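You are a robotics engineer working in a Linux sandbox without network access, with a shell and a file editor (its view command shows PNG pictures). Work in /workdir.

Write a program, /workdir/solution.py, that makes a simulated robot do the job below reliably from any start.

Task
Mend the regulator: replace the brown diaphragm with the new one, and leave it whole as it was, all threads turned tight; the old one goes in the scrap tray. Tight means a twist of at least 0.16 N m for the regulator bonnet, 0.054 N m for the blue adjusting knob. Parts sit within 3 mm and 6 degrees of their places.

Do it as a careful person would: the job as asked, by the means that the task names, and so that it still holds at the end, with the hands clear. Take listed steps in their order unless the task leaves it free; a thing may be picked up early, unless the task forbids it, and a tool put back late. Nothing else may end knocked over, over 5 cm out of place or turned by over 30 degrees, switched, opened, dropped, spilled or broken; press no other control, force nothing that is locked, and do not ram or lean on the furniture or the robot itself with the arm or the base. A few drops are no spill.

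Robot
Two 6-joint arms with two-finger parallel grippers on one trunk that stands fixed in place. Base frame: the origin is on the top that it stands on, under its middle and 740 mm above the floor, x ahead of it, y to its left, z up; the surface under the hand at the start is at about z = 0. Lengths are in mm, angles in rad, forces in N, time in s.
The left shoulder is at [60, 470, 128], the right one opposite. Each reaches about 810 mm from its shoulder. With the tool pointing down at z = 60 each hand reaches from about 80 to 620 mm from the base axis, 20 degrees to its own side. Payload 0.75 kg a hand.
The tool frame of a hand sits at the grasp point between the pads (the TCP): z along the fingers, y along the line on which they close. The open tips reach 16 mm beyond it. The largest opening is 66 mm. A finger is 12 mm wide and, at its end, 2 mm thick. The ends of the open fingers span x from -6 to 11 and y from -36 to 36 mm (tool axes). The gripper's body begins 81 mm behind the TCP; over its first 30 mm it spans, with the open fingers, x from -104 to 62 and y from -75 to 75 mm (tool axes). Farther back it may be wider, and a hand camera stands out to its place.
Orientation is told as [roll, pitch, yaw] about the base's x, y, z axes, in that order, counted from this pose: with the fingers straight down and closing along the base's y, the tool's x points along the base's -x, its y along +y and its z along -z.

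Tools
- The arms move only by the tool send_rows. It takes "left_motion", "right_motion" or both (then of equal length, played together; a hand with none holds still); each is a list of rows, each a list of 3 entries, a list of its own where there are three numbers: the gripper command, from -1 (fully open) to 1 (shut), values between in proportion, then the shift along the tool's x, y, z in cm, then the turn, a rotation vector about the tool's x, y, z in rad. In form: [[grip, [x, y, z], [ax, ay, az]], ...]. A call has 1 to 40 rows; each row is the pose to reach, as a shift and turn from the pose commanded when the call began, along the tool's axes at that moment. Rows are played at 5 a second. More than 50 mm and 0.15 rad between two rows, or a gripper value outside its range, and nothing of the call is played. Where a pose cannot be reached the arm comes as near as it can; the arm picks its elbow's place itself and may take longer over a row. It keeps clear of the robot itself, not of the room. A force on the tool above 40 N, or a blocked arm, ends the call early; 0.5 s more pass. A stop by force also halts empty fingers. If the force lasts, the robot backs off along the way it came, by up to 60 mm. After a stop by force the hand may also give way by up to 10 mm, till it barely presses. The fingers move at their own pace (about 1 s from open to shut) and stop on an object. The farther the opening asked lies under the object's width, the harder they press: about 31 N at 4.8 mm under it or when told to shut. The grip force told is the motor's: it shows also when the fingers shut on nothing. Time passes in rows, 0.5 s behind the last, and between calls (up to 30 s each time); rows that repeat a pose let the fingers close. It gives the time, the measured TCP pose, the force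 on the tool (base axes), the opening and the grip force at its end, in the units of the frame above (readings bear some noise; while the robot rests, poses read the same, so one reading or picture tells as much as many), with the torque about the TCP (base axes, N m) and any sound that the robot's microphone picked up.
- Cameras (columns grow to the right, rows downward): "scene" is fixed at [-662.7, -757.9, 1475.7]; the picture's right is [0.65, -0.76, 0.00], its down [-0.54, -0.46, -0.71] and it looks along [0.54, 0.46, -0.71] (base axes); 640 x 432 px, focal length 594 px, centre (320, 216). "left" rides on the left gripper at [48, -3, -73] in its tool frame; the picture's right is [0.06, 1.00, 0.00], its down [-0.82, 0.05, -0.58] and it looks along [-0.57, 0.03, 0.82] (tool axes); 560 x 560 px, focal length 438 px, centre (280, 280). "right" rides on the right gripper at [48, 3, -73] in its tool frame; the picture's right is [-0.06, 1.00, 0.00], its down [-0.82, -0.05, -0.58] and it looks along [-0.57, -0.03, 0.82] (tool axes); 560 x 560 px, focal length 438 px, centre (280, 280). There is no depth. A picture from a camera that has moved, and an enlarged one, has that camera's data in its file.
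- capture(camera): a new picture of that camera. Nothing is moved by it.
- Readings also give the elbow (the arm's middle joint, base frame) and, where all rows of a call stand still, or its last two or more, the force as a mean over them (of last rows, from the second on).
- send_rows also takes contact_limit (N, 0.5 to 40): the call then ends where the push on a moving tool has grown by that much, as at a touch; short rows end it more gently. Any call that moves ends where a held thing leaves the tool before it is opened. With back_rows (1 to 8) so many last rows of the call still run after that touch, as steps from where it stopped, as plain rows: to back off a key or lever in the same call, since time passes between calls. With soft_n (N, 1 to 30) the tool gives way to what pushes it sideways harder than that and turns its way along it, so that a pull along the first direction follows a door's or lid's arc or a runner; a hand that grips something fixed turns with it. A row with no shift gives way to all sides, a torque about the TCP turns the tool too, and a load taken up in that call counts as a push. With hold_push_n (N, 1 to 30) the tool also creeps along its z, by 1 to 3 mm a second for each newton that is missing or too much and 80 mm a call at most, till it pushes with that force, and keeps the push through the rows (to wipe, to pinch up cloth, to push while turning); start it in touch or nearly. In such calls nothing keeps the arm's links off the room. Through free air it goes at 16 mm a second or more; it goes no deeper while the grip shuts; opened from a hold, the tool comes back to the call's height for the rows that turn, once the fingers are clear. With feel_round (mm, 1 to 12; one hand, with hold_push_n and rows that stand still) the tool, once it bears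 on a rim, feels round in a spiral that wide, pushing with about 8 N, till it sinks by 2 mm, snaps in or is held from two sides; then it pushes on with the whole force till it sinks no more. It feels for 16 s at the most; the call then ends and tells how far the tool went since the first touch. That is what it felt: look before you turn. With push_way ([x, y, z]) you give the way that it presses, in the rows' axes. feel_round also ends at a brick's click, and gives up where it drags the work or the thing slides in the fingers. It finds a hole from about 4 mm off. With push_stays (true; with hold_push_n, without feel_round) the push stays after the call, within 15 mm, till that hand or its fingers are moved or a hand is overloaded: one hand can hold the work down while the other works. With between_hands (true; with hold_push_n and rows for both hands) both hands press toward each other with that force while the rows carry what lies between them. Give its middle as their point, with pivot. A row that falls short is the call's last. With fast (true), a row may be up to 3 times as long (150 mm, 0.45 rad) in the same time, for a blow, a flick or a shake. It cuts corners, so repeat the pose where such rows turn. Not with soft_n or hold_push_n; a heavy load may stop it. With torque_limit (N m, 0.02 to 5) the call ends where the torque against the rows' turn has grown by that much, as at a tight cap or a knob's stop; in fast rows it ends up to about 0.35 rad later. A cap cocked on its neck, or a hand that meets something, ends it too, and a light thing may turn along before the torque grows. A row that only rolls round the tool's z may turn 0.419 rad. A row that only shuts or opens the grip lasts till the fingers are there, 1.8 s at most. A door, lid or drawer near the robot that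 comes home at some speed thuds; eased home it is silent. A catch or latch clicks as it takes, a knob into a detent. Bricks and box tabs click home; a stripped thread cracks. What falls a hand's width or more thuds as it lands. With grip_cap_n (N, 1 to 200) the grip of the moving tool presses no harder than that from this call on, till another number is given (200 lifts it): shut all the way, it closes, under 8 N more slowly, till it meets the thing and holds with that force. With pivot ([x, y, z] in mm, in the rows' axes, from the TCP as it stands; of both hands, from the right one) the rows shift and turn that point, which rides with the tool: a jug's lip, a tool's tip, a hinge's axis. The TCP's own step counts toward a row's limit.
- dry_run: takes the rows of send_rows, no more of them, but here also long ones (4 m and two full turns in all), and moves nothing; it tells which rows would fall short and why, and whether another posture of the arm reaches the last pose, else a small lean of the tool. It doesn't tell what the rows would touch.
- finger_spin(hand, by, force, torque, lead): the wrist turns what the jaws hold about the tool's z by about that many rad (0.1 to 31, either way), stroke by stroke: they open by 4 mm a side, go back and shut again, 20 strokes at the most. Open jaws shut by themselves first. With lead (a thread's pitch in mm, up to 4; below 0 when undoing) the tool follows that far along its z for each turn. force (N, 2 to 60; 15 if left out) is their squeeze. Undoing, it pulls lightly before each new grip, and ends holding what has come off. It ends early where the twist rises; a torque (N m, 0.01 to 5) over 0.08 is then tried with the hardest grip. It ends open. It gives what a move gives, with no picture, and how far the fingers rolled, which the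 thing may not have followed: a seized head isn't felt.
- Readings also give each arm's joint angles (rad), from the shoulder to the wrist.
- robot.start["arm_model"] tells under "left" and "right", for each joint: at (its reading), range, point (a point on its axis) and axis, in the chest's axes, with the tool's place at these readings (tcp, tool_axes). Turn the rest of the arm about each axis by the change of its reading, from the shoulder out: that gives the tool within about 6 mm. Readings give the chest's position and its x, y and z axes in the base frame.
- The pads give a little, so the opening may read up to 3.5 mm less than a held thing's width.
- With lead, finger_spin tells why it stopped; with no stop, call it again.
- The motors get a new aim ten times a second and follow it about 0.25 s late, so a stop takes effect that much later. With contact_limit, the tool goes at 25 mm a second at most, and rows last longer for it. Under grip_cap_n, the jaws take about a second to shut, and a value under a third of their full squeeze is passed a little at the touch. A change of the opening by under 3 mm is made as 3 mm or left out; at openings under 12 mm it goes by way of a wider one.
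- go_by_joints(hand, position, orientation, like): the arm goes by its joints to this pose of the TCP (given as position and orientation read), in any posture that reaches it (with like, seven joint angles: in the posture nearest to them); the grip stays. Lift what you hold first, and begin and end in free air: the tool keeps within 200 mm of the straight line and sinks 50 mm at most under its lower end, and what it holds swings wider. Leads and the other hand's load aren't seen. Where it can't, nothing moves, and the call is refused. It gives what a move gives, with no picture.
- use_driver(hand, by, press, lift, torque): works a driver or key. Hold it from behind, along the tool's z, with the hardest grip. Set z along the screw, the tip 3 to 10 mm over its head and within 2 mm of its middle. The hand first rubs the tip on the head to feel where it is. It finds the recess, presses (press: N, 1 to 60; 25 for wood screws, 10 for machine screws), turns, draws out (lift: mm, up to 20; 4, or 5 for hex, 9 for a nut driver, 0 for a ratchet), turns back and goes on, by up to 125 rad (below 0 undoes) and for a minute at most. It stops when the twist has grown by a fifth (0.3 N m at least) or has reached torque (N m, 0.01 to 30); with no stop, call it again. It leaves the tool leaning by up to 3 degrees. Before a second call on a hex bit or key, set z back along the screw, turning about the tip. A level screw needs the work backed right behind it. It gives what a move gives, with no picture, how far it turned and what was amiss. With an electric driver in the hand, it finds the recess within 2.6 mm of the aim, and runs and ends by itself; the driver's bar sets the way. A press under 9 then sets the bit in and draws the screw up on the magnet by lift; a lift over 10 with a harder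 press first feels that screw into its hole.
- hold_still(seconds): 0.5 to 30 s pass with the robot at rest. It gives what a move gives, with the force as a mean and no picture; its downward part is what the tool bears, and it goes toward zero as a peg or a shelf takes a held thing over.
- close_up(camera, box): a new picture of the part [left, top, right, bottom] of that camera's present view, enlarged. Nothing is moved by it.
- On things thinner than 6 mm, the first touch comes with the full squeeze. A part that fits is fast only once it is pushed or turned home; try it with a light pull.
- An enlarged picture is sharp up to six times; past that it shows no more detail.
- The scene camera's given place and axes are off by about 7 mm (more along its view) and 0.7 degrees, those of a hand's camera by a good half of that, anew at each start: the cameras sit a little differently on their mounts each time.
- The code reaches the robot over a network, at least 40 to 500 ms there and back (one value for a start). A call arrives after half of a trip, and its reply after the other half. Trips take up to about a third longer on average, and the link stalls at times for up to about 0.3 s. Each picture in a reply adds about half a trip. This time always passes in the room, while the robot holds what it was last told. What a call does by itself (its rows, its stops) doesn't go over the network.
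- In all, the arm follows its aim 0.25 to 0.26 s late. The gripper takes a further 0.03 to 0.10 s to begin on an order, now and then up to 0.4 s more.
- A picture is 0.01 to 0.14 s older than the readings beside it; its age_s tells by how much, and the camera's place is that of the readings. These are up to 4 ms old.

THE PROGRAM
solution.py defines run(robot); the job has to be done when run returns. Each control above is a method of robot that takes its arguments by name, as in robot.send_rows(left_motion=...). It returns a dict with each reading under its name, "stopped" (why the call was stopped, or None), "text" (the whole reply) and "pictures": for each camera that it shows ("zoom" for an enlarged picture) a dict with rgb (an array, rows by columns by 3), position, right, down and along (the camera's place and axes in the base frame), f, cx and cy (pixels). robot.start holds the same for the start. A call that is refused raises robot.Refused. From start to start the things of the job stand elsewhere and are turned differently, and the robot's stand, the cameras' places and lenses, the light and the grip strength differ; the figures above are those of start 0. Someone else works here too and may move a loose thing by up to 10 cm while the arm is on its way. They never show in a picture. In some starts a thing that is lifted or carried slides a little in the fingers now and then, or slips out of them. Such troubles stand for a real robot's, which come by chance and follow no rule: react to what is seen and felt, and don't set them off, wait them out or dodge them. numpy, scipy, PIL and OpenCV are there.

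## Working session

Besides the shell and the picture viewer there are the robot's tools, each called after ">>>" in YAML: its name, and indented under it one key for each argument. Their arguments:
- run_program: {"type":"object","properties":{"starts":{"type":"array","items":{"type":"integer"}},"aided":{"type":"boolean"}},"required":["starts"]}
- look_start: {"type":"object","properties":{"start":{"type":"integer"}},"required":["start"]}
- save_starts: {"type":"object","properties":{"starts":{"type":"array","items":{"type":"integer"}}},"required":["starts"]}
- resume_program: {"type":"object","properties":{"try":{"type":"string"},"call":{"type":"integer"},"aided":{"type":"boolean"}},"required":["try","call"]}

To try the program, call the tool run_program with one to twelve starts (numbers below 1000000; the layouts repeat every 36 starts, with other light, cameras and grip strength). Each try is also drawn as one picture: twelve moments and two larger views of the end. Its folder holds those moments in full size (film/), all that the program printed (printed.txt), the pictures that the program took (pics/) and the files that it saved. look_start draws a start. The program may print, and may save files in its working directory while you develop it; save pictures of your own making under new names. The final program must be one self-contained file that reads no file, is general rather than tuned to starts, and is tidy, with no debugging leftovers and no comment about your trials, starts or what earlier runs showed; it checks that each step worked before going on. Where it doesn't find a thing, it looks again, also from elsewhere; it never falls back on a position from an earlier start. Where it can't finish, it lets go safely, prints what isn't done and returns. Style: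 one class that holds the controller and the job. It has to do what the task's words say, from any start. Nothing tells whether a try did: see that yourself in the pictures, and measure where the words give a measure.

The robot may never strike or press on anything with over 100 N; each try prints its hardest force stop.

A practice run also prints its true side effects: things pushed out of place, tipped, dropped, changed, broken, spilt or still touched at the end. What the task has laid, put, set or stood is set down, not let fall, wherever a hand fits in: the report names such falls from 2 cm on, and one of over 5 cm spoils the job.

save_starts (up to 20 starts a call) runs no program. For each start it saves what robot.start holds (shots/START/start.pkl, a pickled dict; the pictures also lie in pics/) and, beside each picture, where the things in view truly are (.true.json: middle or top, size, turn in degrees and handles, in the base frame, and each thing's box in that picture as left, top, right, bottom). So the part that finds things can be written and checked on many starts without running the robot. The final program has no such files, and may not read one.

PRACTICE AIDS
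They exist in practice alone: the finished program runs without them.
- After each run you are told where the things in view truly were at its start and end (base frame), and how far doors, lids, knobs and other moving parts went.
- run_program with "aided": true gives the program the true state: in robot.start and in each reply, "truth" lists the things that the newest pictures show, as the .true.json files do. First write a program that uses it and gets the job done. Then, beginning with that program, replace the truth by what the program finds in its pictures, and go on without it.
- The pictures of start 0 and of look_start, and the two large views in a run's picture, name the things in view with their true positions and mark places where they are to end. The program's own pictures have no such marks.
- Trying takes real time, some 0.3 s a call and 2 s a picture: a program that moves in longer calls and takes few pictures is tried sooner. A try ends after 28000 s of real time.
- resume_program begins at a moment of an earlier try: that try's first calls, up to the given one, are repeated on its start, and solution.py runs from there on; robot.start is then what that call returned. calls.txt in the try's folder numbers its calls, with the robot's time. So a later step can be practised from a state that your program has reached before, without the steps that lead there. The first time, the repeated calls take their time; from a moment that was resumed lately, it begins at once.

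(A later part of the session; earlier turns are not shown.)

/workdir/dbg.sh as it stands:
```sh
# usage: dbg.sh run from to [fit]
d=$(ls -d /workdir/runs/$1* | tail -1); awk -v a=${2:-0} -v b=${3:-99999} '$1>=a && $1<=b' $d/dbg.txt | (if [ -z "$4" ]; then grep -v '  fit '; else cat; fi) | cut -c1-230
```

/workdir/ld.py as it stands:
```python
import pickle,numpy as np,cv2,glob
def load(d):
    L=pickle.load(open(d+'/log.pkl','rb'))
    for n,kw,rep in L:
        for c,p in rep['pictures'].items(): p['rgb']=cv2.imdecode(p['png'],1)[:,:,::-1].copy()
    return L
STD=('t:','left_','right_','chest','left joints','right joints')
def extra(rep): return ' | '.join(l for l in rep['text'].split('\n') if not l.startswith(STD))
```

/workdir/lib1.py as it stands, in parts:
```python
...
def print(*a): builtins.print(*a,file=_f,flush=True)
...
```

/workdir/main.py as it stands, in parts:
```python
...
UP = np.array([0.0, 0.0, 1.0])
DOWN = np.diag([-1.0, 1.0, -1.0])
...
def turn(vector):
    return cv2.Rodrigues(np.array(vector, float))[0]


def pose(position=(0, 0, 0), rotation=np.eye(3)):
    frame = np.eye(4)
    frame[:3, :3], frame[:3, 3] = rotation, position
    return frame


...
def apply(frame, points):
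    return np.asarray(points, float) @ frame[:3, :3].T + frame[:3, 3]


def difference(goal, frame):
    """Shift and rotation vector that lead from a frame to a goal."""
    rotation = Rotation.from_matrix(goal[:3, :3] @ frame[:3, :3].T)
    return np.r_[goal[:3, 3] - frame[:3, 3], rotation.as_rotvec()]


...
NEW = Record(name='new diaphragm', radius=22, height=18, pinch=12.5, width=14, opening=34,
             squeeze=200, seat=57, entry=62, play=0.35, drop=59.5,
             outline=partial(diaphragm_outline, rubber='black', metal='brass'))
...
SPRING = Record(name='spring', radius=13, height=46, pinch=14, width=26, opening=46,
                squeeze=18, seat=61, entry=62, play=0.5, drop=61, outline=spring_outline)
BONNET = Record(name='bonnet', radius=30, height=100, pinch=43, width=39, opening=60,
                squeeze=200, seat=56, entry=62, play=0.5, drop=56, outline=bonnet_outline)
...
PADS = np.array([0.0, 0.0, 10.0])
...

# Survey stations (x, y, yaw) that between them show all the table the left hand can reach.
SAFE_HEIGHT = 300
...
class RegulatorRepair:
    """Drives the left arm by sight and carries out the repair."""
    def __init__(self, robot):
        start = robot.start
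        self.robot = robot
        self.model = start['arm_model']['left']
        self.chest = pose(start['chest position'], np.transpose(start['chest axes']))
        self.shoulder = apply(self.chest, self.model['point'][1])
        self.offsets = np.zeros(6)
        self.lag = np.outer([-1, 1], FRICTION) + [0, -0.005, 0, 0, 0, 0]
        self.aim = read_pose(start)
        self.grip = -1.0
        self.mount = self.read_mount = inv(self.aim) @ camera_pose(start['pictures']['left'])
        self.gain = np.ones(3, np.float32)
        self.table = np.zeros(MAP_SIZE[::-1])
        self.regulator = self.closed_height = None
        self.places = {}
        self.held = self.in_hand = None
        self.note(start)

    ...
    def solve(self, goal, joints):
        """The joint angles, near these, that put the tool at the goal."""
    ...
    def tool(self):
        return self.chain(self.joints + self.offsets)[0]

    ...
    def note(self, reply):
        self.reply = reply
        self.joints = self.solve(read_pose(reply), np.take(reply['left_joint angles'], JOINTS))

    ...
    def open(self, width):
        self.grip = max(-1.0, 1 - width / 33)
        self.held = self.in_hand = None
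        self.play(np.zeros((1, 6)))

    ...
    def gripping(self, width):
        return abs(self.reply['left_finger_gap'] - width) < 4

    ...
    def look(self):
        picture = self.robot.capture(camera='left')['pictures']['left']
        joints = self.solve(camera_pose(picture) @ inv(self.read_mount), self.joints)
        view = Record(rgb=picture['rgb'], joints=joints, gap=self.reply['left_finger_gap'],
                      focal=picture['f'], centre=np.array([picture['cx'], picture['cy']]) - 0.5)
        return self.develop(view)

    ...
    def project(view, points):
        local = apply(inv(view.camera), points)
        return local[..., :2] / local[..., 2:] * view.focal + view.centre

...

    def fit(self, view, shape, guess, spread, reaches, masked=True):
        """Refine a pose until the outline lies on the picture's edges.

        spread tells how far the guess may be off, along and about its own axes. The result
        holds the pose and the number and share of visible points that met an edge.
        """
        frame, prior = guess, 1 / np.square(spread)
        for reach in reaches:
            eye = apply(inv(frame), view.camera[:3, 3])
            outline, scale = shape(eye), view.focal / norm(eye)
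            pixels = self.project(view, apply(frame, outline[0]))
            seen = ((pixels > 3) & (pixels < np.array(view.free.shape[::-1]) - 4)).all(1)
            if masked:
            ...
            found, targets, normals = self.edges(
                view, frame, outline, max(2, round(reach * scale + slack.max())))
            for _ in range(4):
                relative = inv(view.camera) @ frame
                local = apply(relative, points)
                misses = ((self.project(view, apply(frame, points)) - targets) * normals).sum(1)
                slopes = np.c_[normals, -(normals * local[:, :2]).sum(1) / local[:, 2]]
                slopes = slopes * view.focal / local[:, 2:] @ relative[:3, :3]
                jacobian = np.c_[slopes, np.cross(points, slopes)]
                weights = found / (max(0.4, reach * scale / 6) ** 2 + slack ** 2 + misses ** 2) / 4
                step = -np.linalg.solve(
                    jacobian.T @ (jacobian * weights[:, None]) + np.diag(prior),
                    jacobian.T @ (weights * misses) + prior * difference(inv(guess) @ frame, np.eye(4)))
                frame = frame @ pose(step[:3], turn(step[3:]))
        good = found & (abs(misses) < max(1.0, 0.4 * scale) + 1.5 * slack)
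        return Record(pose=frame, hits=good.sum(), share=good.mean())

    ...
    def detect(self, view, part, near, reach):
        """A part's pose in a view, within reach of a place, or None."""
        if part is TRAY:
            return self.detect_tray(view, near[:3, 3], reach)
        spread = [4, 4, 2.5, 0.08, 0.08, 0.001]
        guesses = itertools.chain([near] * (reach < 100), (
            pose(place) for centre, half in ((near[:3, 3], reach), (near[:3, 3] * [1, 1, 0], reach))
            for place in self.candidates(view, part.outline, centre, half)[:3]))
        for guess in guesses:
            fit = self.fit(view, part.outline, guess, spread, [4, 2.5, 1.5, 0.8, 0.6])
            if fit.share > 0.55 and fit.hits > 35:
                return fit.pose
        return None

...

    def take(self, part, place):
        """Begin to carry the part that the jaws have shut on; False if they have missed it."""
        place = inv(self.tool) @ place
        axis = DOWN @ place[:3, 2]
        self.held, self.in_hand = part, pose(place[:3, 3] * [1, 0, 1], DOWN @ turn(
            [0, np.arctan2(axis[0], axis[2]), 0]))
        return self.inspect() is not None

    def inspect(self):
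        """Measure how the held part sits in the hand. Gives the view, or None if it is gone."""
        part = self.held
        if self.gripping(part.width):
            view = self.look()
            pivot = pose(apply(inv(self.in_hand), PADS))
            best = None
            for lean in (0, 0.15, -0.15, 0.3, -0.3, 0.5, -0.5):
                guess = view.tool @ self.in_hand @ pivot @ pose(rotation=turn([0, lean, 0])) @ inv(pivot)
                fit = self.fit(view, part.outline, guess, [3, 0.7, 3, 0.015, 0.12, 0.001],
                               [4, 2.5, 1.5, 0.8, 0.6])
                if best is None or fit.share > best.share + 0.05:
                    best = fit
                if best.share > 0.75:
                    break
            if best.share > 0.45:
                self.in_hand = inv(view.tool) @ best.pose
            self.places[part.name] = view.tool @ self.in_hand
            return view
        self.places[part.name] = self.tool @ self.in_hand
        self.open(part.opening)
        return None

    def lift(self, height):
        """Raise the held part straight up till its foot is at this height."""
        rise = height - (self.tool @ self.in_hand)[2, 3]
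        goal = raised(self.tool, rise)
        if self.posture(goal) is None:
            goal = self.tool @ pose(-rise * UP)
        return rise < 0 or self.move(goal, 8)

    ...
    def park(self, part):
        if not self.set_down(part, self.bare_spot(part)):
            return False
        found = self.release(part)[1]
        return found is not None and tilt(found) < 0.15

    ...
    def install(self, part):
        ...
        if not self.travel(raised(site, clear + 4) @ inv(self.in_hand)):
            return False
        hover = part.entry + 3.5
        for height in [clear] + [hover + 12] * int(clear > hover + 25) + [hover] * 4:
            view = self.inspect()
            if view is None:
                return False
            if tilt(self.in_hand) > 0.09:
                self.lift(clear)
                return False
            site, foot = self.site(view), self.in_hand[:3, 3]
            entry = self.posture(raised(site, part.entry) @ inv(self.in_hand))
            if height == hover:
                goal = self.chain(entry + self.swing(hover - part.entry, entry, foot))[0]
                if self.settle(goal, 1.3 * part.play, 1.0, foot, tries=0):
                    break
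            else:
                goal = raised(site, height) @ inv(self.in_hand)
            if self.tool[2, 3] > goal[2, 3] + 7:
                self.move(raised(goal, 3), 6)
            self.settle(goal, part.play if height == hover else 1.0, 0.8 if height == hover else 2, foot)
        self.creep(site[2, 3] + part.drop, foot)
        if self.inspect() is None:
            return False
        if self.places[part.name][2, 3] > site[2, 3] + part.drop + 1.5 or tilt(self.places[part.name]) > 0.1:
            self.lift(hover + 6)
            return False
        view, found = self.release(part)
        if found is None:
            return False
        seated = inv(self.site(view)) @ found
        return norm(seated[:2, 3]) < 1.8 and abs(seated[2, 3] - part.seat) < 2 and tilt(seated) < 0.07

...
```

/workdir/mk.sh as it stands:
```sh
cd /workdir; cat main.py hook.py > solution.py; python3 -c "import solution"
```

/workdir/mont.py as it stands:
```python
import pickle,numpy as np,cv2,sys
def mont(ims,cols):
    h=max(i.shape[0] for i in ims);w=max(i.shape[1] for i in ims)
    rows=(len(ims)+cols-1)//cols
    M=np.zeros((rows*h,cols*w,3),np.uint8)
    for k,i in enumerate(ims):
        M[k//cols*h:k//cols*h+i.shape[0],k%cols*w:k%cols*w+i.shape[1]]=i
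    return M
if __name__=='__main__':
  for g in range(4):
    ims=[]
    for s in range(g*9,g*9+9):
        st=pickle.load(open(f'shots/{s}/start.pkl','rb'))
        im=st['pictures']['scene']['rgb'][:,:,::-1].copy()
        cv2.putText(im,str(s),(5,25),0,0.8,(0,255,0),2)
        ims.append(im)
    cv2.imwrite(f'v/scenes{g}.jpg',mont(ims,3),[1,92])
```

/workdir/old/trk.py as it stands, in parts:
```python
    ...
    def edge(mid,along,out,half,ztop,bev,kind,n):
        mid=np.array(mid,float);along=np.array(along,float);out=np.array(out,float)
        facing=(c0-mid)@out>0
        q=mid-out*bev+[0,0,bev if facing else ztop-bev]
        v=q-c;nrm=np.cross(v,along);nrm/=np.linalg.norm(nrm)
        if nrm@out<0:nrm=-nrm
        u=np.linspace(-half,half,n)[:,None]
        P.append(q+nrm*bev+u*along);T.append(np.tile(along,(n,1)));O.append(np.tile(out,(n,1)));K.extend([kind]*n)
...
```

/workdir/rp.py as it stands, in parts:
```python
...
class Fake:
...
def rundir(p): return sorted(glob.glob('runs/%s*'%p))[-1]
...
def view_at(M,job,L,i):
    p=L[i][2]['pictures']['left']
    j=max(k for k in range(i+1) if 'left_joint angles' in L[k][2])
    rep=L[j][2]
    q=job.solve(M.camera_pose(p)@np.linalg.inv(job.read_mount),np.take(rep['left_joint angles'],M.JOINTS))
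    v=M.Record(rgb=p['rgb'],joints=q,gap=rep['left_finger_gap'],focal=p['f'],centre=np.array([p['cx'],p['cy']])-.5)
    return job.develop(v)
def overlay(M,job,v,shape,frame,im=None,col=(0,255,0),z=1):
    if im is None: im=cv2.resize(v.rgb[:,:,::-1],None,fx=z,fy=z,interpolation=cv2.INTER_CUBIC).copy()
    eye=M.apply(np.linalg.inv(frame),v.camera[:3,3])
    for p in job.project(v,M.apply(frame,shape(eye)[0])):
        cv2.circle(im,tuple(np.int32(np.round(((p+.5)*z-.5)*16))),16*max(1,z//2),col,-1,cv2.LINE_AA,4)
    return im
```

View /workdir/v/a.jpg

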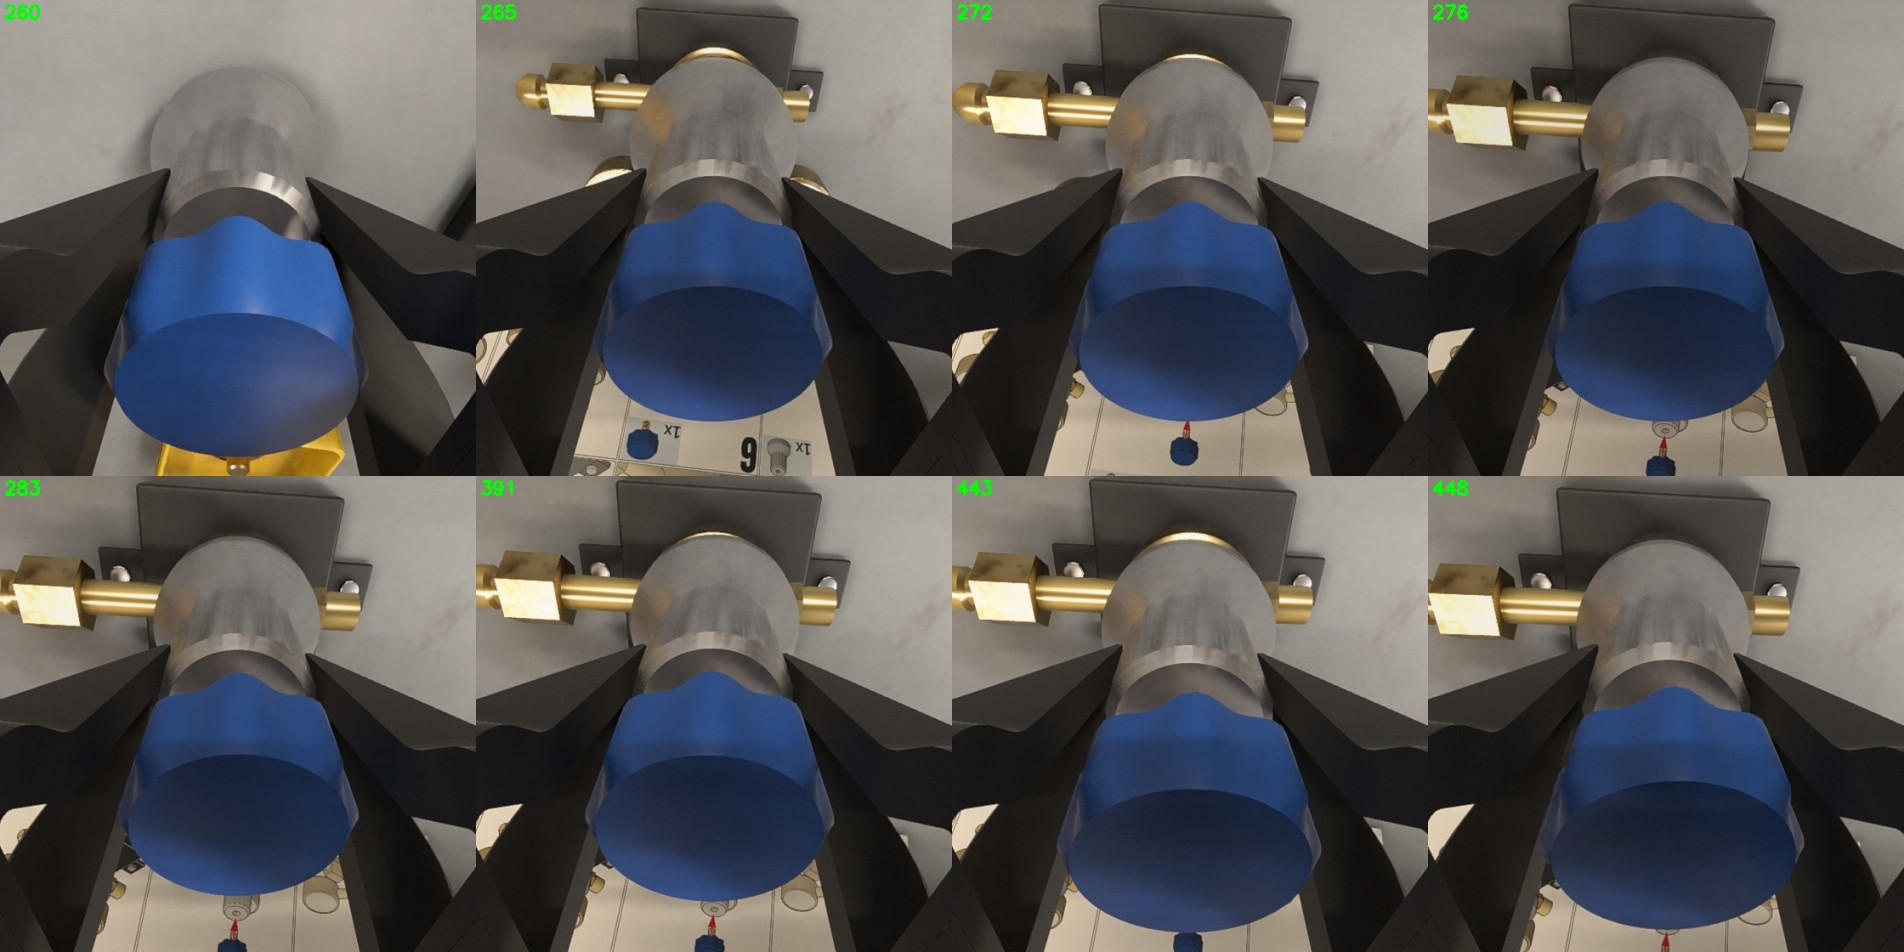

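```bash
cd /workdir && sh dbg.sh 026 218 250 | grep -E 'TRUE gr|move|settle' | cut -c1-110; cat > t4.py <<'E'
from rp import *
import pickle,main as M,sys
from main import *
from mont import mont
np.set_printoptions(suppress=True,precision=2,linewidth=200)
L=load(rundir('026'));job=M.RegulatorRepair(Fake(L,0))
job.offsets,job.mount,job.gain,job.regulator=pickle.load(open('cal25.pkl','rb'))
o=[]
for i in (220,222,225,228,240,245):
    v=view_at(M,job,L,i);part=SPRING
    print(i,end=' ');best=None
    for lean,sl in ((0,0),(0,4),(0,-4),(.15,0),(-.15,0)):
        pv=pose([0,0,part.pinch])
        f=job.fit(v,part.outline,v.tool@pose([-1.2,0,part.pinch+9+sl],DOWN)@pv@pose(rotation=turn([0,lean,0]))@inv(pv),[3,.7,3,.015,.12,.001],[4,2.5,1.5,.8,.6])
        h=inv(v.tool)@f.pose;print(h[::2,3].round(1),np.degrees(h[0,2]).round(1),f.hits,'%.2f'%f.share,end=' | ')
        if best is None:best=f
    print()
    im=overlay(M,job,v,part.outline,best.pose,z=3,col=(0,0,255));x,y=map(int,job.project(v,apply(best.pose,15*UP))*3)
    o.append(im[max(0,y-300):y+300,x-330:x+330])
cv2.imwrite('v/a.jpg',mont(o,3),[1,90])
E
python3 t4.py
```

```text
 221       TRUE green spring [223.0, 376.0, 27.0] tilt 0 [11.0, 43.0]
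 221     move -> True n=1 at <[225.5 380.7  33. ] t1.0 y-28> err [ 0.9 -1.1  1.4] F[-0.5, -0.5, -8.3]
 223        TRUE green spring [222.0, 378.0, 101.0] tilt 0 [85.0, 118.0]
 223      move -> True n=1 at <[224.6 383.  108.1] t1.3 y-28> err [ 0.9 -2.3 -0.6] F[0.8, -0.9, -7.9]
 224        TRUE green spring [302.0, 272.0, 103.0] tilt 0 [87.0, 119.0]
 224      move -> True n=1 at <[305.5 277.4 109.4] t0.4 y1> err [-2.  -1.2  0. ] F[-7.5, 4.6, -3.7]
 225        TRUE green spring [302.0, 271.0, 103.0] tilt 0 [87.0, 119.0]
 226        TRUE green spring [301.0, 271.0, 99.0] tilt 1 [83.0, 115.0]
 227        TRUE green spring [299.0, 270.0, 99.0] tilt 1 [83.0, 115.0]
 227      settle -> True n=2 at <[302.4 276.  105.6] t0.2 y1> err [ 0.7 -0.1  0.6] F[10.2, -6.9, -0.9]
 229        TRUE green spring [299.0, 270.0, 86.0] tilt 2 [69.0, 102.0]
 229      move -> True n=1 at <[302.9 276.2  92.4] t1.3 y0> err [ 0.4 -0.8  0.6] F[2.0, -1.8, 4.3]
 230        TRUE green spring [299.0, 268.0, 84.0] tilt 2 [67.0, 101.0]
 231        TRUE green spring [299.0, 270.0, 83.0] tilt 2 [67.0, 100.0]
 232        TRUE green spring [299.0, 269.0, 83.0] tilt 2 [67.0, 100.0]
 233        TRUE green spring [300.0, 270.0, 83.0] tilt 2 [67.0, 100.0]
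 234        TRUE green spring [299.0, 269.0, 83.0] tilt 2 [67.0, 100.0]
 236        TRUE green spring [300.0, 269.0, 83.0] tilt 2 [67.0, 100.0]
 237        TRUE green spring [300.0, 271.0, 83.0] tilt 2 [67.0, 100.0]
 238        TRUE green spring [299.0, 270.0, 83.0] tilt 2 [67.0, 100.0]
 239        TRUE green spring [300.0, 269.0, 83.0] tilt 2 [67.0, 100.0]
 239      settle -> True n=10 at <[303.  275.2  90.2] t1.4 y1> err [ 0.3  0.3 -0.1] F[-0.7, 1.3, -1.3]
 240        TRUE green spring [300.0, 269.0, 84.0] tilt 2 [67.0, 100.0]
 241        TRUE green spring [300.0, 269.0, 83.0] tilt 2 [66.0, 99.0]
 242        TRUE green spring [299.0, 269.0, 80.0] tilt 2 [64.0, 97.0]
 244        TRUE green spring [299.0, 270.0, 77.0] tilt 1 [61.0, 93.0]
 247        TRUE green spring [299.0, 270.0, 77.0] tilt 0 [61.0, 93.0]
 248       move -> True n=1 at <[301.7 274.9 140.2] t0.4 y1> err [0.2 0.4 1.6] F[0.4, -1.3, -7.5]
220 [-1.3 22.4] 0.2 44 1.00 | [-1.7 23.6] -0.2 44 1.00 | [-0.9 21.5] 0.5 44 1.00 | [-1.3 22.5] 0.2 44 1.00 | [-1.3 21.5] 4.7 38 0.90 | 
222 [-1.2 22.3] 0.2 44 1.00 | [-1.6 23.4] -0.1 44 1.00 | [-0.9 21.4] 0.5 44 1.00 | [-1.2 22.3] 0.2 44 1.00 | [-1.3 21.3] 4.8 37 0.88 | 
225 [-1.5 23.3] -0.2 45 1.00 | [-2.3 25.5] -0.9 44 0.96 | [-1.1 22.1] 0.2 43 1.00 | [-1.5 23.3] -0.2 45 1.00 | [-2.1 23.5] 4.6 38 0.90 | 
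228 [-1.7 23.8] -0.4 45 1.00 | [-2.4 25.9] -1.0 44 0.96 | [-1.1 22.1] 0.1 43 1.00 | [-1.7 23.8] -0.4 45 1.00 | [-2.1 22.9] 7.4 33 0.75 | 
240 [-1.7 24.1] -0.6 45 1.00 | [-2. 25.] -0.9 46 1.00 | [-1.1 22.3] -0.0 43 1.00 | [-1.7 24.1] -0.6 45 1.00 | [-1.8 23. ] 4.5 39 0.89 | 
245 [-1.4 23. ] -0.1 44 1.00 | [ 0.6 26.3] -6.0 34 0.76 | [-1.  21.8] 0.3 44 1.00 | [ 1.5 23.6] -5.0 34 0.79 | [-1.4 21.8] 4.9 39 0.91 | 
```

View /workdir/v/a.jpg

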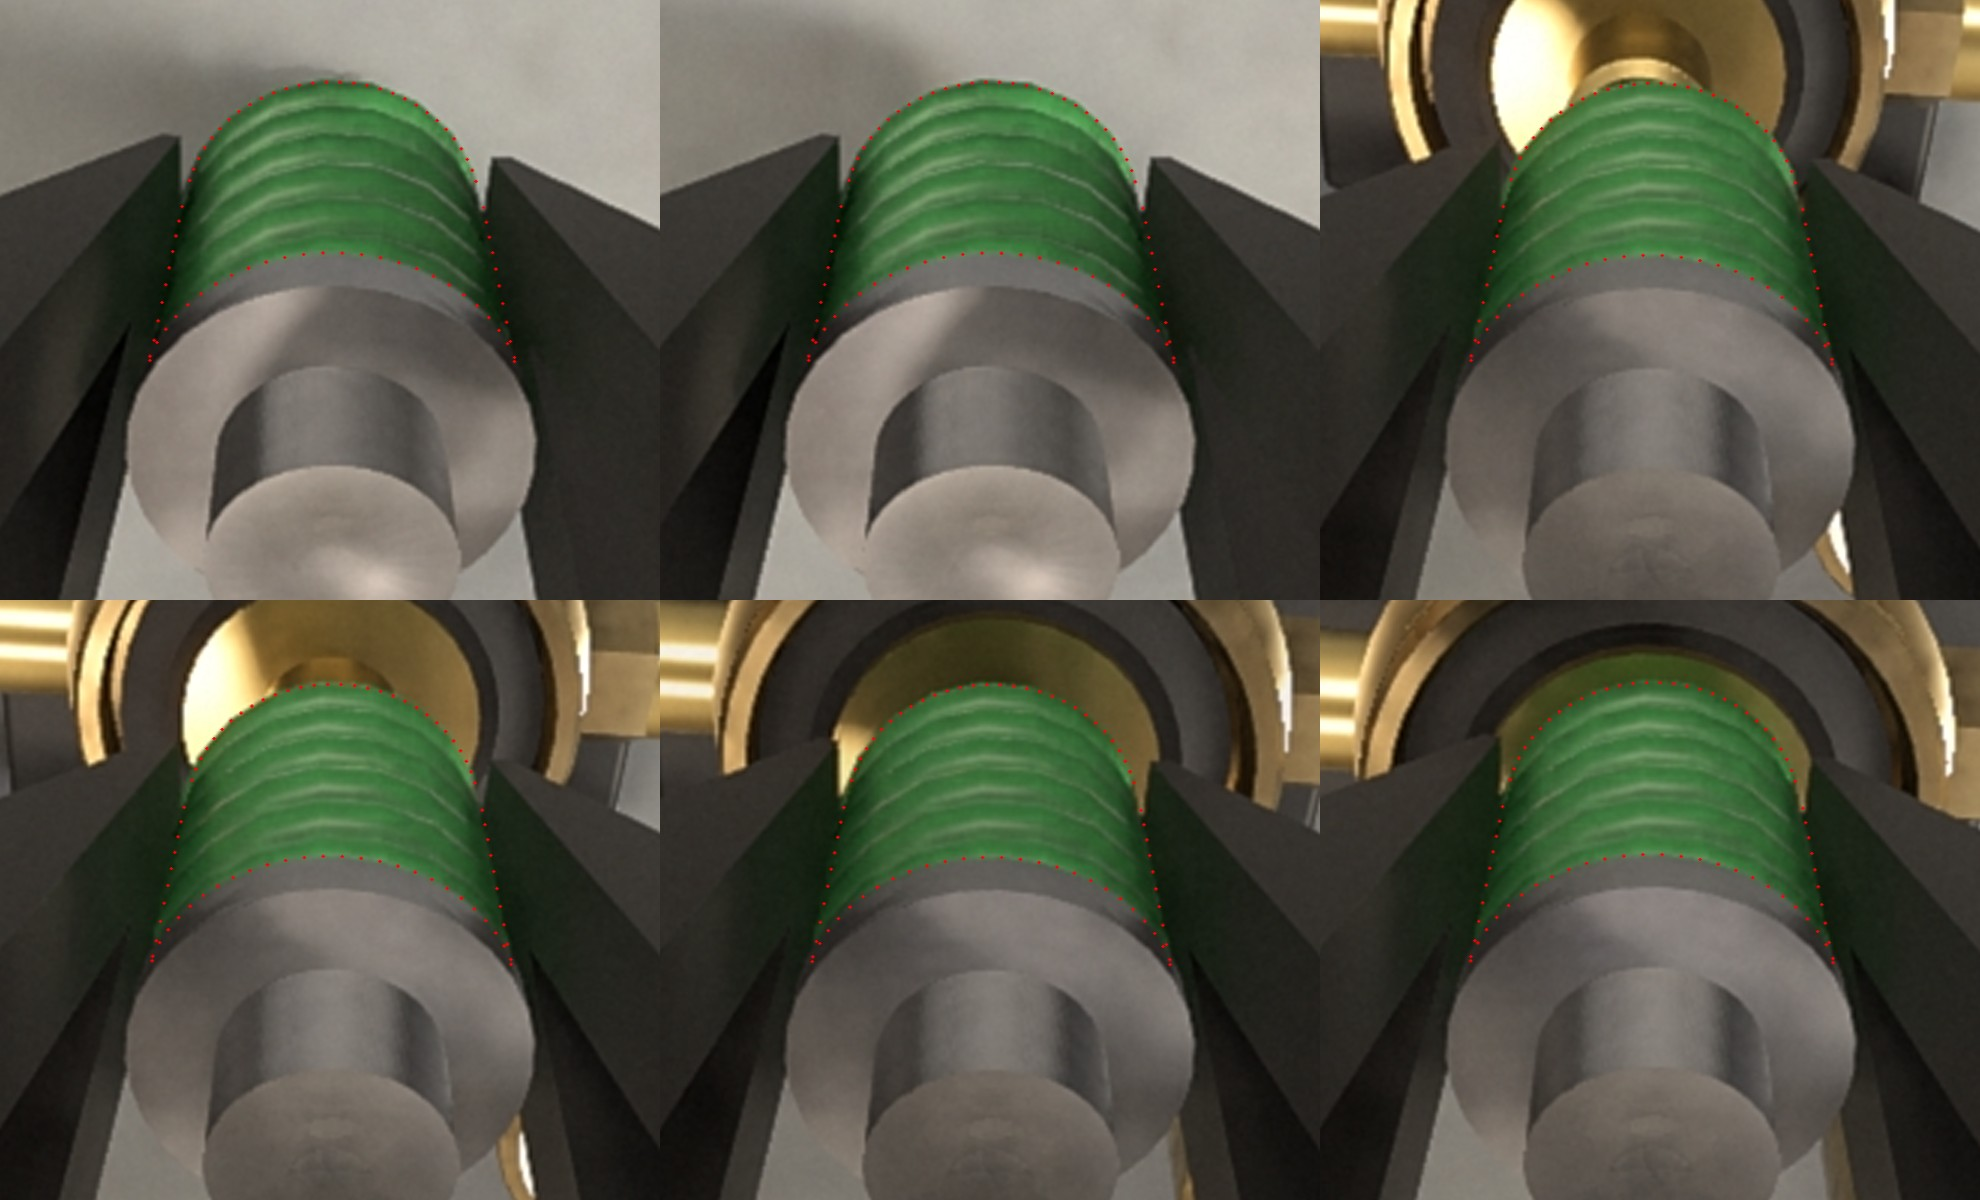

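```bash
cd /workdir && python3 - <<'E'
s=open('main.py').read()
def rep(a,b):
    global s
    assert s.count(a)==1,(s.count(a),a); s=s.replace(a,b)
rep("def fit(self, view, shape, guess, spread, reaches, masked=True):","def fit(self, view, shape, guess, spread, reaches, pivot=np.eye(4), masked=True):")
rep("""        spread tells how far the guess may be off, along and about its own axes. The result
        holds the pose and the number and share of visible points that met an edge.""","""        spread tells how far the guess may be off, along and about its own axes through the
        pivot. The result holds the pose and the number and share of points that met an edge.""")
rep("np.cross(points, slopes)]","np.cross(points - pivot[:3, 3], slopes)]")
rep("""                step = -np.linalg.solve(
                    jacobian.T @ (jacobian * weights[:, None]) + np.diag(prior),
                    jacobian.T @ (weights * misses) + prior * difference(inv(guess) @ frame, np.eye(4)))
                frame = frame @ pose(step[:3], turn(step[3:]))
""","""                strayed = difference(inv(guess @ pivot) @ frame @ pivot, np.eye(4))
                step = -np.linalg.solve(jacobian.T @ (jacobian * weights[:, None]) + np.diag(prior),
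                                        jacobian.T @ (weights * misses) + prior * strayed)
                frame = frame @ pivot @ pose(step[:3], turn(step[3:])) @ inv(pivot)
""")
a=s.index("    def take(self");b=s.index("    def lift(self")
s=s[:a]+'''    def take(self, part, place):
        """Begin to carry the part that the jaws have shut on; False if they have missed it."""
        if not self.gripping(part.width):
            self.open(part.opening)
            return False
        view = self.look()
        place = inv(view.tool) @ place
        axis = DOWN @ place[:3, 2]
        guess = pose(place[:3, 3] * [1, 0, 1], DOWN @ turn([0, np.arctan2(axis[0], axis[2]), 0]))
        fit = self.fit(view, part.outline, view.tool @ guess, [1.5, 0.7, 0.7, 0.015, 0.02, 0.001],
                       CLOSING_IN, pose(part.pinch * UP))
        self.held = part
        self.in_hand = self.grasped = inv(view.tool) @ fit.pose if fit.share > 0.5 else guess
        return True

    def inspect(self):
        """See whether the held part has slid or swung. Gives the view, or None if it is gone."""
        part = self.held
        self.places[part.name] = self.tool @ self.in_hand
        if not self.gripping(part.width):
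            self.open(part.opening)
            return None
        view = self.look()
        best, best_score = self.in_hand, 0.45
        for lean, slide in itertools.product((0, 0.17, -0.17, 0.34, -0.34), (0, 4, 8, -4, 12, 16, 21)):
            guess = pose(PADS, turn([0, lean, 0])) @ pose(slide * UP - PADS) @ self.grasped
            fit = self.fit(view, part.outline, view.tool @ guess, [0.5, 0.7, 3, 0.015, 0.12, 0.001],
                           CLOSING_IN, pose(apply(inv(guess), PADS)))
            score = fit.share - 0.004 * abs(slide) - 0.3 * abs(lean)
            if score > best_score and fit.hits > 25:
                best, best_score = inv(view.tool) @ fit.pose, score
            if best_score > 0.85:
                break
        self.in_hand = best
        self.places[part.name] = view.tool @ best
        return view

'''+s[b:]
s=s.replace("spread, [4, 2.5, 1.5, 0.8, 0.6])","spread, CLOSING_IN)")
rep("# Survey stations","# How far (mm) edges are sought in the successive rounds of fitting a part.\nCLOSING_IN = [4, 2.5, 1.5, 0.8, 0.6]\n\n# Survey stations")
rep("        self.held = self.in_hand = None\n        self.note(start)","        self.held = self.in_hand = self.grasped = None\n        self.note(start)")
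rep("""            self.lift(hover + 6)
            return False""","""            self.lift(clear)
            if self.inspect():
                self.park(part)
            return False""")
open('main.py','w').write(s)
E
cat > t5.py <<'E'
# re-run inspect offline on logged captures: python3 t5.py run part take_call calls...
from rp import *
import pickle,main as M,sys,time
from main import *
np.set_printoptions(suppress=True,precision=2,linewidth=200)
def check(run,part,place,calls,cal='cal25.pkl'):
    L=load(rundir(run));job=M.RegulatorRepair(Fake(L,0))
    job.offsets,job.mount,job.gain,job.regulator=pickle.load(open(cal,'rb'))
    job.gripping=lambda w:True
    for n,i in enumerate(calls):
        v=view_at(M,job,L,i);job.look=lambda:v;job.joints=v.joints;t=time.time()
        job.take(part,pose(place)) if n==0 else job.inspect()
        print(i,job.in_hand[:3,3],np.degrees(job.in_hand[:2,2]).round(1),'%.2fs'%(time.time()-t))
if __name__=='__main__':
    check('026',SPRING,(227.6,379,-.3),(220,222,225,228,240,245))
    check('026',BONNET,(171.2,251.5,.2),(260,262,265,269,272,276,283,285,288,296,303,308,356,391,393,398,400))
    check('026',BONNET,(173.7,249.9,.4),(416,418,421,427,430,443,448))
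    check('025',NEW,(339.7,98.7,.1),(192,194,197,215,245,275,366,411,683))
E
python3 t5.py
```

```text
220 [-1.31  0.11 22.58] [ 0.2 -0.1] 0.01s
222 [-1.26  0.12 22.44] [ 0.2 -0.2] 0.01s
225 [-1.35  0.23 22.89] [-0.1 -0.4] 0.01s
228 [-1.37  0.21 22.96] [-0.1 -0.3] 0.01s
240 [-1.38  0.16 23.15] [-0.3 -0.3] 0.01s
245 [-1.29  0.1  22.72] [-0.1 -0.2] 0.01s
260 [ 0.87 -0.08 51.89] [-0.2 -0. ] 0.01s
262 [ 0.74  0.07 51.94] [-0.2 -0.1] 0.31s
265 [ 1.83 -0.07 58.68] [-1.4 -0. ] 0.02s
269 [ 1.85 -0.09 58.67] [-1.4 -0. ] 0.02s
272 [ 1.93 -0.05 58.6 ] [-1.4 -0. ] 0.34s
276 [ 1.84 -0.08 58.51] [-1.2 -0. ] 0.02s
283 [ 0.83 -0.28 58.55] [0.1 0.2] 0.03s
285 [ 0.36 -0.38 59.71] [0.2 0.3] 0.33s
288 [ 0.15 -0.31 59.79] [0.3 0.2] 0.33s
296 [ 0.9  -0.4  59.83] [-0.4  0.3] 0.32s
303 [ 1.53 -0.02 59.62] [-0.8 -0.1] 0.02s
308 [ 0.99  0.03 59.33] [ 0.  -0.2] 0.02s
356 [ 1.33  0.14 61.36] [-0.6 -0.2] 0.03s
391 [ 1.86  0.41 57.48] [-0.8 -0.7] 0.33s
393 [ 1.71  0.32 57.54] [-0.8 -0.6] 0.31s
398 [ 1.62  0.59 57.54] [-0.7 -0.7] 0.32s
400 [ 0.41  0.51 57.35] [ 0.7 -0.6] 0.31s
416 [ 1.02 -0.25 51.95] [-0.3  0.2] 0.01s
418 [ 0.85 -0.07 52.01] [-0.3  0.1] 0.32s
421 [ 1.01 -0.29 52.08] [-0.5  0.2] 0.32s
427 [ 1.02 -0.28 52.08] [-0.5  0.2] 0.33s
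430 [ 0.95 -0.2  52.05] [-0.4  0.1] 0.30s
443 [ 1.12 -0.19 52.04] [-0.5  0.1] 0.30s
448 [ 0.72 -0.97 52.35] [0.3 1.2] 0.01s
192 [-1.19 -0.13 22.38] [0.5 0.2] 0.01s
194 [-1.19 -0.14 22.36] [0.6 0.3] 0.01s
197 [-1.1  -0.14 22.21] [0.5 0.2] 0.01s
215 [-1.1  -0.13 22.28] [0.3 0.2] 0.01s
245 [-1.47 -0.15 22.07] [2.8 0.1] 0.02s
275 [-2.52 -0.23 21.2 ] [10.3  0.6] 0.01s
366 [-1.62 -0.02 21.14] [10.7 -0.1] 0.38s
411 [ 2.47 -0.02 20.87] [-1.3 -0.2] 0.05s
683 [ 2.14 -0.06 23.42] [-5.8 -0.1] 0.37s
```

```bash
cd /workdir && sh mk.sh
```

```text
(no output)
```

>>> run_program:
  starts: [0,1,2,3,4,5]
  aided: true

```text
start 0: the program ran to its end; ended at 254 s after 124 calls; force stops 0; side effects: none; picture: runs/027_start0/film.png
truly, at the start (base frame, mm): new diaphragm middle [216.0, 168.0, 9.0], turned -62.0 degrees; regulator bonnet middle [200.0, 320.0, 84.0], turned -90.0 degrees; blue adjusting knob middle [200.0, 320.0, 129.0], turned -90.0 degrees; scrap tray top [198.0, 29.0, 4.0], turned -55.0 degrees; leaflet middle [476.0, 249.0, 133.0], turned -101.0 degrees; red hose plug middle [318.0, -360.0, 9.0], turned -90.0 degrees; hose chart middle [580.0, -450.0, 148.0], turned -90.0 degrees; red hose middle [225.0, -287.0, 5.0]; work gloves middle [468.0, 726.0, 13.0], turned -170.0 degrees; red hose plug middle [318.0, -215.0, 9.0], turned -90.0 degrees; blue hose plug middle [318.0, -155.0, 9.0], turned -90.0 degrees
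truly, at the end (base frame, mm): new diaphragm middle [216.0, 168.0, 9.0], turned -62.0 degrees; regulator bonnet middle [118.0, 231.0, 32.0], turned -80.0 degrees; blue adjusting knob middle [118.0, 231.0, 80.0], turned -82.0 degrees; brown diaphragm middle [200.0, 320.0, 66.0], turned -90.0 degrees; scrap tray top [198.0, 29.0, 4.0], turned -55.0 degrees; scrap tray middle [198.0, 29.0, 15.0], turned -55.0 degrees; red hose plug middle [318.0, -360.0, 9.0], turned -90.0 degrees; hose chart middle [580.0, -450.0, 148.0], turned -90.0 degrees; leaflet middle [476.0, 249.0, 133.0], turned -101.0 degrees; red hose middle [225.0, -287.0, 5.0]; red hose plug middle [318.0, -215.0, 9.0], turned -90.0 degrees; blue hose plug middle [318.0, -155.0, 9.0], turned -90.0 degrees
Stopped: the bonnet could not be put in its place. Not done: take off the bonnet; take out the spring; scrap the brown diaphragm; fit the new diaphragm; put back the spring; put back the bonnet; tighten the bonnet and the knob.
calls 125 t 253.9 cpu 12

start 1: the program ran to its end; ended at 340 s after 167 calls; force stops 0; side effects: none; picture: runs/027_start1/film.png
truly, at the start (base frame, mm): new diaphragm middle [147.0, 52.0, 9.0], turned -131.0 degrees; regulator bonnet middle [250.0, 70.0, 84.0], turned -90.0 degrees; blue adjusting knob middle [250.0, 70.0, 129.0], turned -90.0 degrees; scrap tray top [314.0, -83.0, 4.0], turned -82.0 degrees; scrap tray middle [314.0, -83.0, 15.0], turned -82.0 degrees; leaflet middle [513.0, 117.0, 133.0], turned -95.0 degrees; work gloves middle [518.0, 476.0, 13.0], turned -170.0 degrees
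truly, at the end (base frame, mm): new diaphragm middle [147.0, 52.0, 9.0], turned -131.0 degrees; green spring middle [175.0, -26.0, 16.0], turned 90.0 degrees; spring button middle [175.0, -25.0, 36.0], turned 90.0 degrees; regulator bonnet middle [148.0, 180.0, 32.0], turned 74.0 degrees; blue adjusting knob middle [148.0, 180.0, 80.0], turned 71.0 degrees; brown diaphragm middle [250.0, 70.0, 66.0], turned -90.0 degrees; scrap tray top [314.0, -83.0, 4.0], turned -82.0 degrees; scrap tray middle [314.0, -83.0, 15.0], turned -82.0 degrees; red hose middle [275.0, -537.0, 5.0]; red hose plug middle [368.0, -465.0, 9.0], turned -90.0 degrees; blue hose plug middle [368.0, -405.0, 9.0], turned -90.0 degrees; red hose plug middle [368.0, -610.0, 9.0], turned -90.0 degrees; leaflet middle [513.0, 117.0, 133.0], turned -95.0 degrees
Stopped: the spring could not be put in its place. Not done: take out the spring; scrap the brown diaphragm; fit the new diaphragm; put back the spring; put back the bonnet; tighten the bonnet and the knob.
calls 168 t 339.9 cpu 13

start 2: the program ran to its end; ended at 153 s after 55 calls; force stops 0; side effects: none; picture: runs/027_start2/film.png
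truly, at the start (base frame, mm): new diaphragm middle [36.0, 145.0, 9.0], turned -128.0 degrees; regulator bonnet middle [150.0, 320.0, 84.0], turned -90.0 degrees; blue adjusting knob middle [150.0, 320.0, 129.0], turned -90.0 degrees; scrap tray top [272.0, 44.0, 4.0], turned -80.0 degrees; leaflet middle [384.0, 376.0, 133.0], turned -77.0 degrees; hose chart middle [530.0, -450.0, 148.0], turned -90.0 degrees; red hose plug middle [268.0, -360.0, 9.0], turned -90.0 degrees; red hose middle [175.0, -287.0, 5.0]; scrap tray middle [272.0, 44.0, 15.0], turned -80.0 degrees; work gloves middle [418.0, 726.0, 13.0], turned -170.0 degrees; blue hose plug middle [268.0, -155.0, 9.0], turned -90.0 degrees
truly, at the end (base frame, mm): new diaphragm middle [36.0, 145.0, 9.0], turned -128.0 degrees; regulator bonnet middle [150.0, 320.0, 84.0], turned -90.0 degrees; blue adjusting knob middle [150.0, 320.0, 129.0], turned -90.0 degrees; scrap tray top [272.0, 44.0, 4.0], turned -80.0 degrees; leaflet middle [384.0, 376.0, 133.0], turned -77.0 degrees; hose chart middle [530.0, -450.0, 148.0], turned -90.0 degrees; red hose plug middle [268.0, -360.0, 9.0], turned -90.0 degrees; red hose middle [175.0, -287.0, 5.0]; scrap tray middle [272.0, 44.0, 15.0], turned -80.0 degrees; blue hose plug middle [268.0, -155.0, 9.0], turned -90.0 degrees
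Stopped: the new diaphragm was not found. Not done: find the regulator, the new diaphragm and the tray; back off the knob; take off the bonnet; take out the spring; scrap the brown diaphragm; fit the new diaphragm; put back the spring; put back the bonnet; tighten the bonnet and the knob.
calls 56 t 152.6 cpu 11

start 3: the program ran to its end; ended at 770 s after 406 calls; force stops 0; side effects: none; picture: runs/027_start3/film.png
truly, at the start (base frame, mm): new diaphragm middle [278.0, 164.0, 9.0], turned 160.0 degrees; regulator bonnet middle [250.0, 270.0, 84.0], turned -90.0 degrees; blue adjusting knob middle [250.0, 270.0, 129.0], turned -90.0 degrees; scrap tray top [223.0, -16.0, 4.0], turned 138.0 degrees; red hose plug middle [368.0, -410.0, 9.0], turned -90.0 degrees; red hose middle [275.0, -337.0, 5.0]; leaflet middle [491.0, 175.0, 133.0], turned -74.0 degrees; red hose plug middle [368.0, -265.0, 9.0], turned -90.0 degrees; hose chart middle [630.0, -500.0, 148.0], turned -90.0 degrees; blue hose plug middle [368.0, -205.0, 9.0], turned -90.0 degrees
truly, at the end (base frame, mm): regulator bonnet middle [250.0, 270.0, 84.0], turned -23.0 degrees; blue adjusting knob middle [250.0, 270.0, 129.0], turned -23.0 degrees; brown diaphragm middle [225.0, -18.0, 13.0], turned -161.0 degrees; scrap tray top [223.0, -16.0, 4.0], turned 138.0 degrees; leaflet middle [491.0, 175.0, 133.0], turned -74.0 degrees; red hose plug middle [368.0, -410.0, 9.0], turned -90.0 degrees; red hose middle [275.0, -337.0, 5.0]; scrap tray middle [223.0, -16.0, 15.0], turned 138.0 degrees; red hose plug middle [368.0, -265.0, 9.0], turned -90.0 degrees; hose chart middle [630.0, -500.0, 148.0], turned -90.0 degrees; blue hose plug middle [368.0, -205.0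, 9.0], turned -90.0 degrees
The regulator is mended.
calls 407 t 770.0 cpu 17

start 4: the program ran to its end; ended at 34 s after 21 calls; force stops 0; side effects: none; picture: runs/027_start4/film.png
truly, at the start (base frame, mm): new diaphragm middle [342.0, -29.0, 9.0], turned 39.0 degrees; regulator bonnet middle [300.0, 120.0, 84.0], turned -90.0 degrees; blue adjusting knob middle [300.0, 120.0, 129.0], turned -90.0 degrees; scrap tray top [218.0, -81.0, 4.0], turned -68.0 degrees; scrap tray middle [218.0, -81.0, 15.0], turned -68.0 degrees; leaflet middle [629.0, 160.0, 133.0], turned -90.0 degrees; work gloves middle [568.0, 526.0, 13.0], turned -170.0 degrees; blue hose plug middle [418.0, -355.0, 9.0], turned -90.0 degrees
truly, at the end (base frame, mm): new diaphragm middle [342.0, -29.0, 9.0], turned 39.0 degrees; regulator bonnet middle [300.0, 120.0, 84.0], turned -90.0 degrees; blue adjusting knob middle [300.0, 120.0, 129.0], turned -90.0 degrees; scrap tray top [218.0, -81.0, 4.0], turned -68.0 degrees; scrap tray middle [218.0, -81.0, 15.0], turned -68.0 degrees; blue hose plug middle [418.0, -355.0, 9.0], turned -90.0 degrees; leaflet middle [629.0, 160.0, 133.0], turned -90.0 degrees
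Stopped: the regulator was not found. Not done: find the regulator, the new diaphragm and the tray; back off the knob; take off the bonnet; take out the spring; scrap the brown diaphragm; fit the new diaphragm; put back the spring; put back the bonnet; tighten the bonnet and the knob.
calls 22 t 34.3 cpu 2

start 5: the program ran to its end; ended at 345 s after 205 calls; force stops 0; side effects: none; picture: runs/027_start5/film.png
truly, at the start (base frame, mm): new diaphragm middle [134.0, 163.0, 9.0], turned 92.0 degrees; regulator bonnet middle [250.0, 270.0, 84.0], turned -90.0 degrees; blue adjusting knob middle [250.0, 270.0, 129.0], turned -90.0 degrees; scrap tray top [264.0, 97.0, 4.0], turned -148.0 degrees; red hose plug middle [368.0, -410.0, 9.0], turned -90.0 degrees; red hose middle [275.0, -337.0, 5.0]; red hose plug middle [368.0, -265.0, 9.0], turned -90.0 degrees; hose chart middle [630.0, -500.0, 148.0], turned -90.0 degrees; leaflet middle [530.0, 190.0, 133.0], turned -81.0 degrees; scrap tray middle [264.0, 97.0, 15.0], turned -148.0 degrees; blue hose plug middle [368.0, -205.0, 9.0], turned -90.0 degrees
truly, at the end (base frame, mm): new diaphragm middle [134.0, 163.0, 9.0], turned 92.0 degrees; green spring middle [230.0, 407.0, 16.0], turned -110.0 degrees; spring button middle [230.0, 407.0, 36.0], turned -110.0 degrees; regulator bonnet middle [134.0, 282.0, 32.0], turned -100.0 degrees; brown diaphragm middle [265.0, 103.0, 13.0], turned -153.0 degrees; scrap tray top [264.0, 97.0, 4.0], turned -148.0 degrees; scrap tray middle [264.0, 97.0, 15.0], turned -148.0 degrees; red hose plug middle [368.0, -410.0, 9.0], turned -90.0 degrees; red hose middle [275.0, -337.0, 5.0]; red hose plug middle [368.0, -265.0, 9.0], turned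 -90.0 degrees; leaflet middle [530.0, 190.0, 133.0], turned -81.0 degrees; hose chart middle [630.0, -500.0, 148.0], turned -90.0 degrees; blue hose plug middle [368.0, -205.0, 9.0], turned -90.0 degrees
Stopped: the new diaphragm could not be put in its place. Not done: fit the new diaphragm; put back the spring; put back the bonnet; tighten the bonnet and the knob.
calls 206 t 344.8 cpu 13
```

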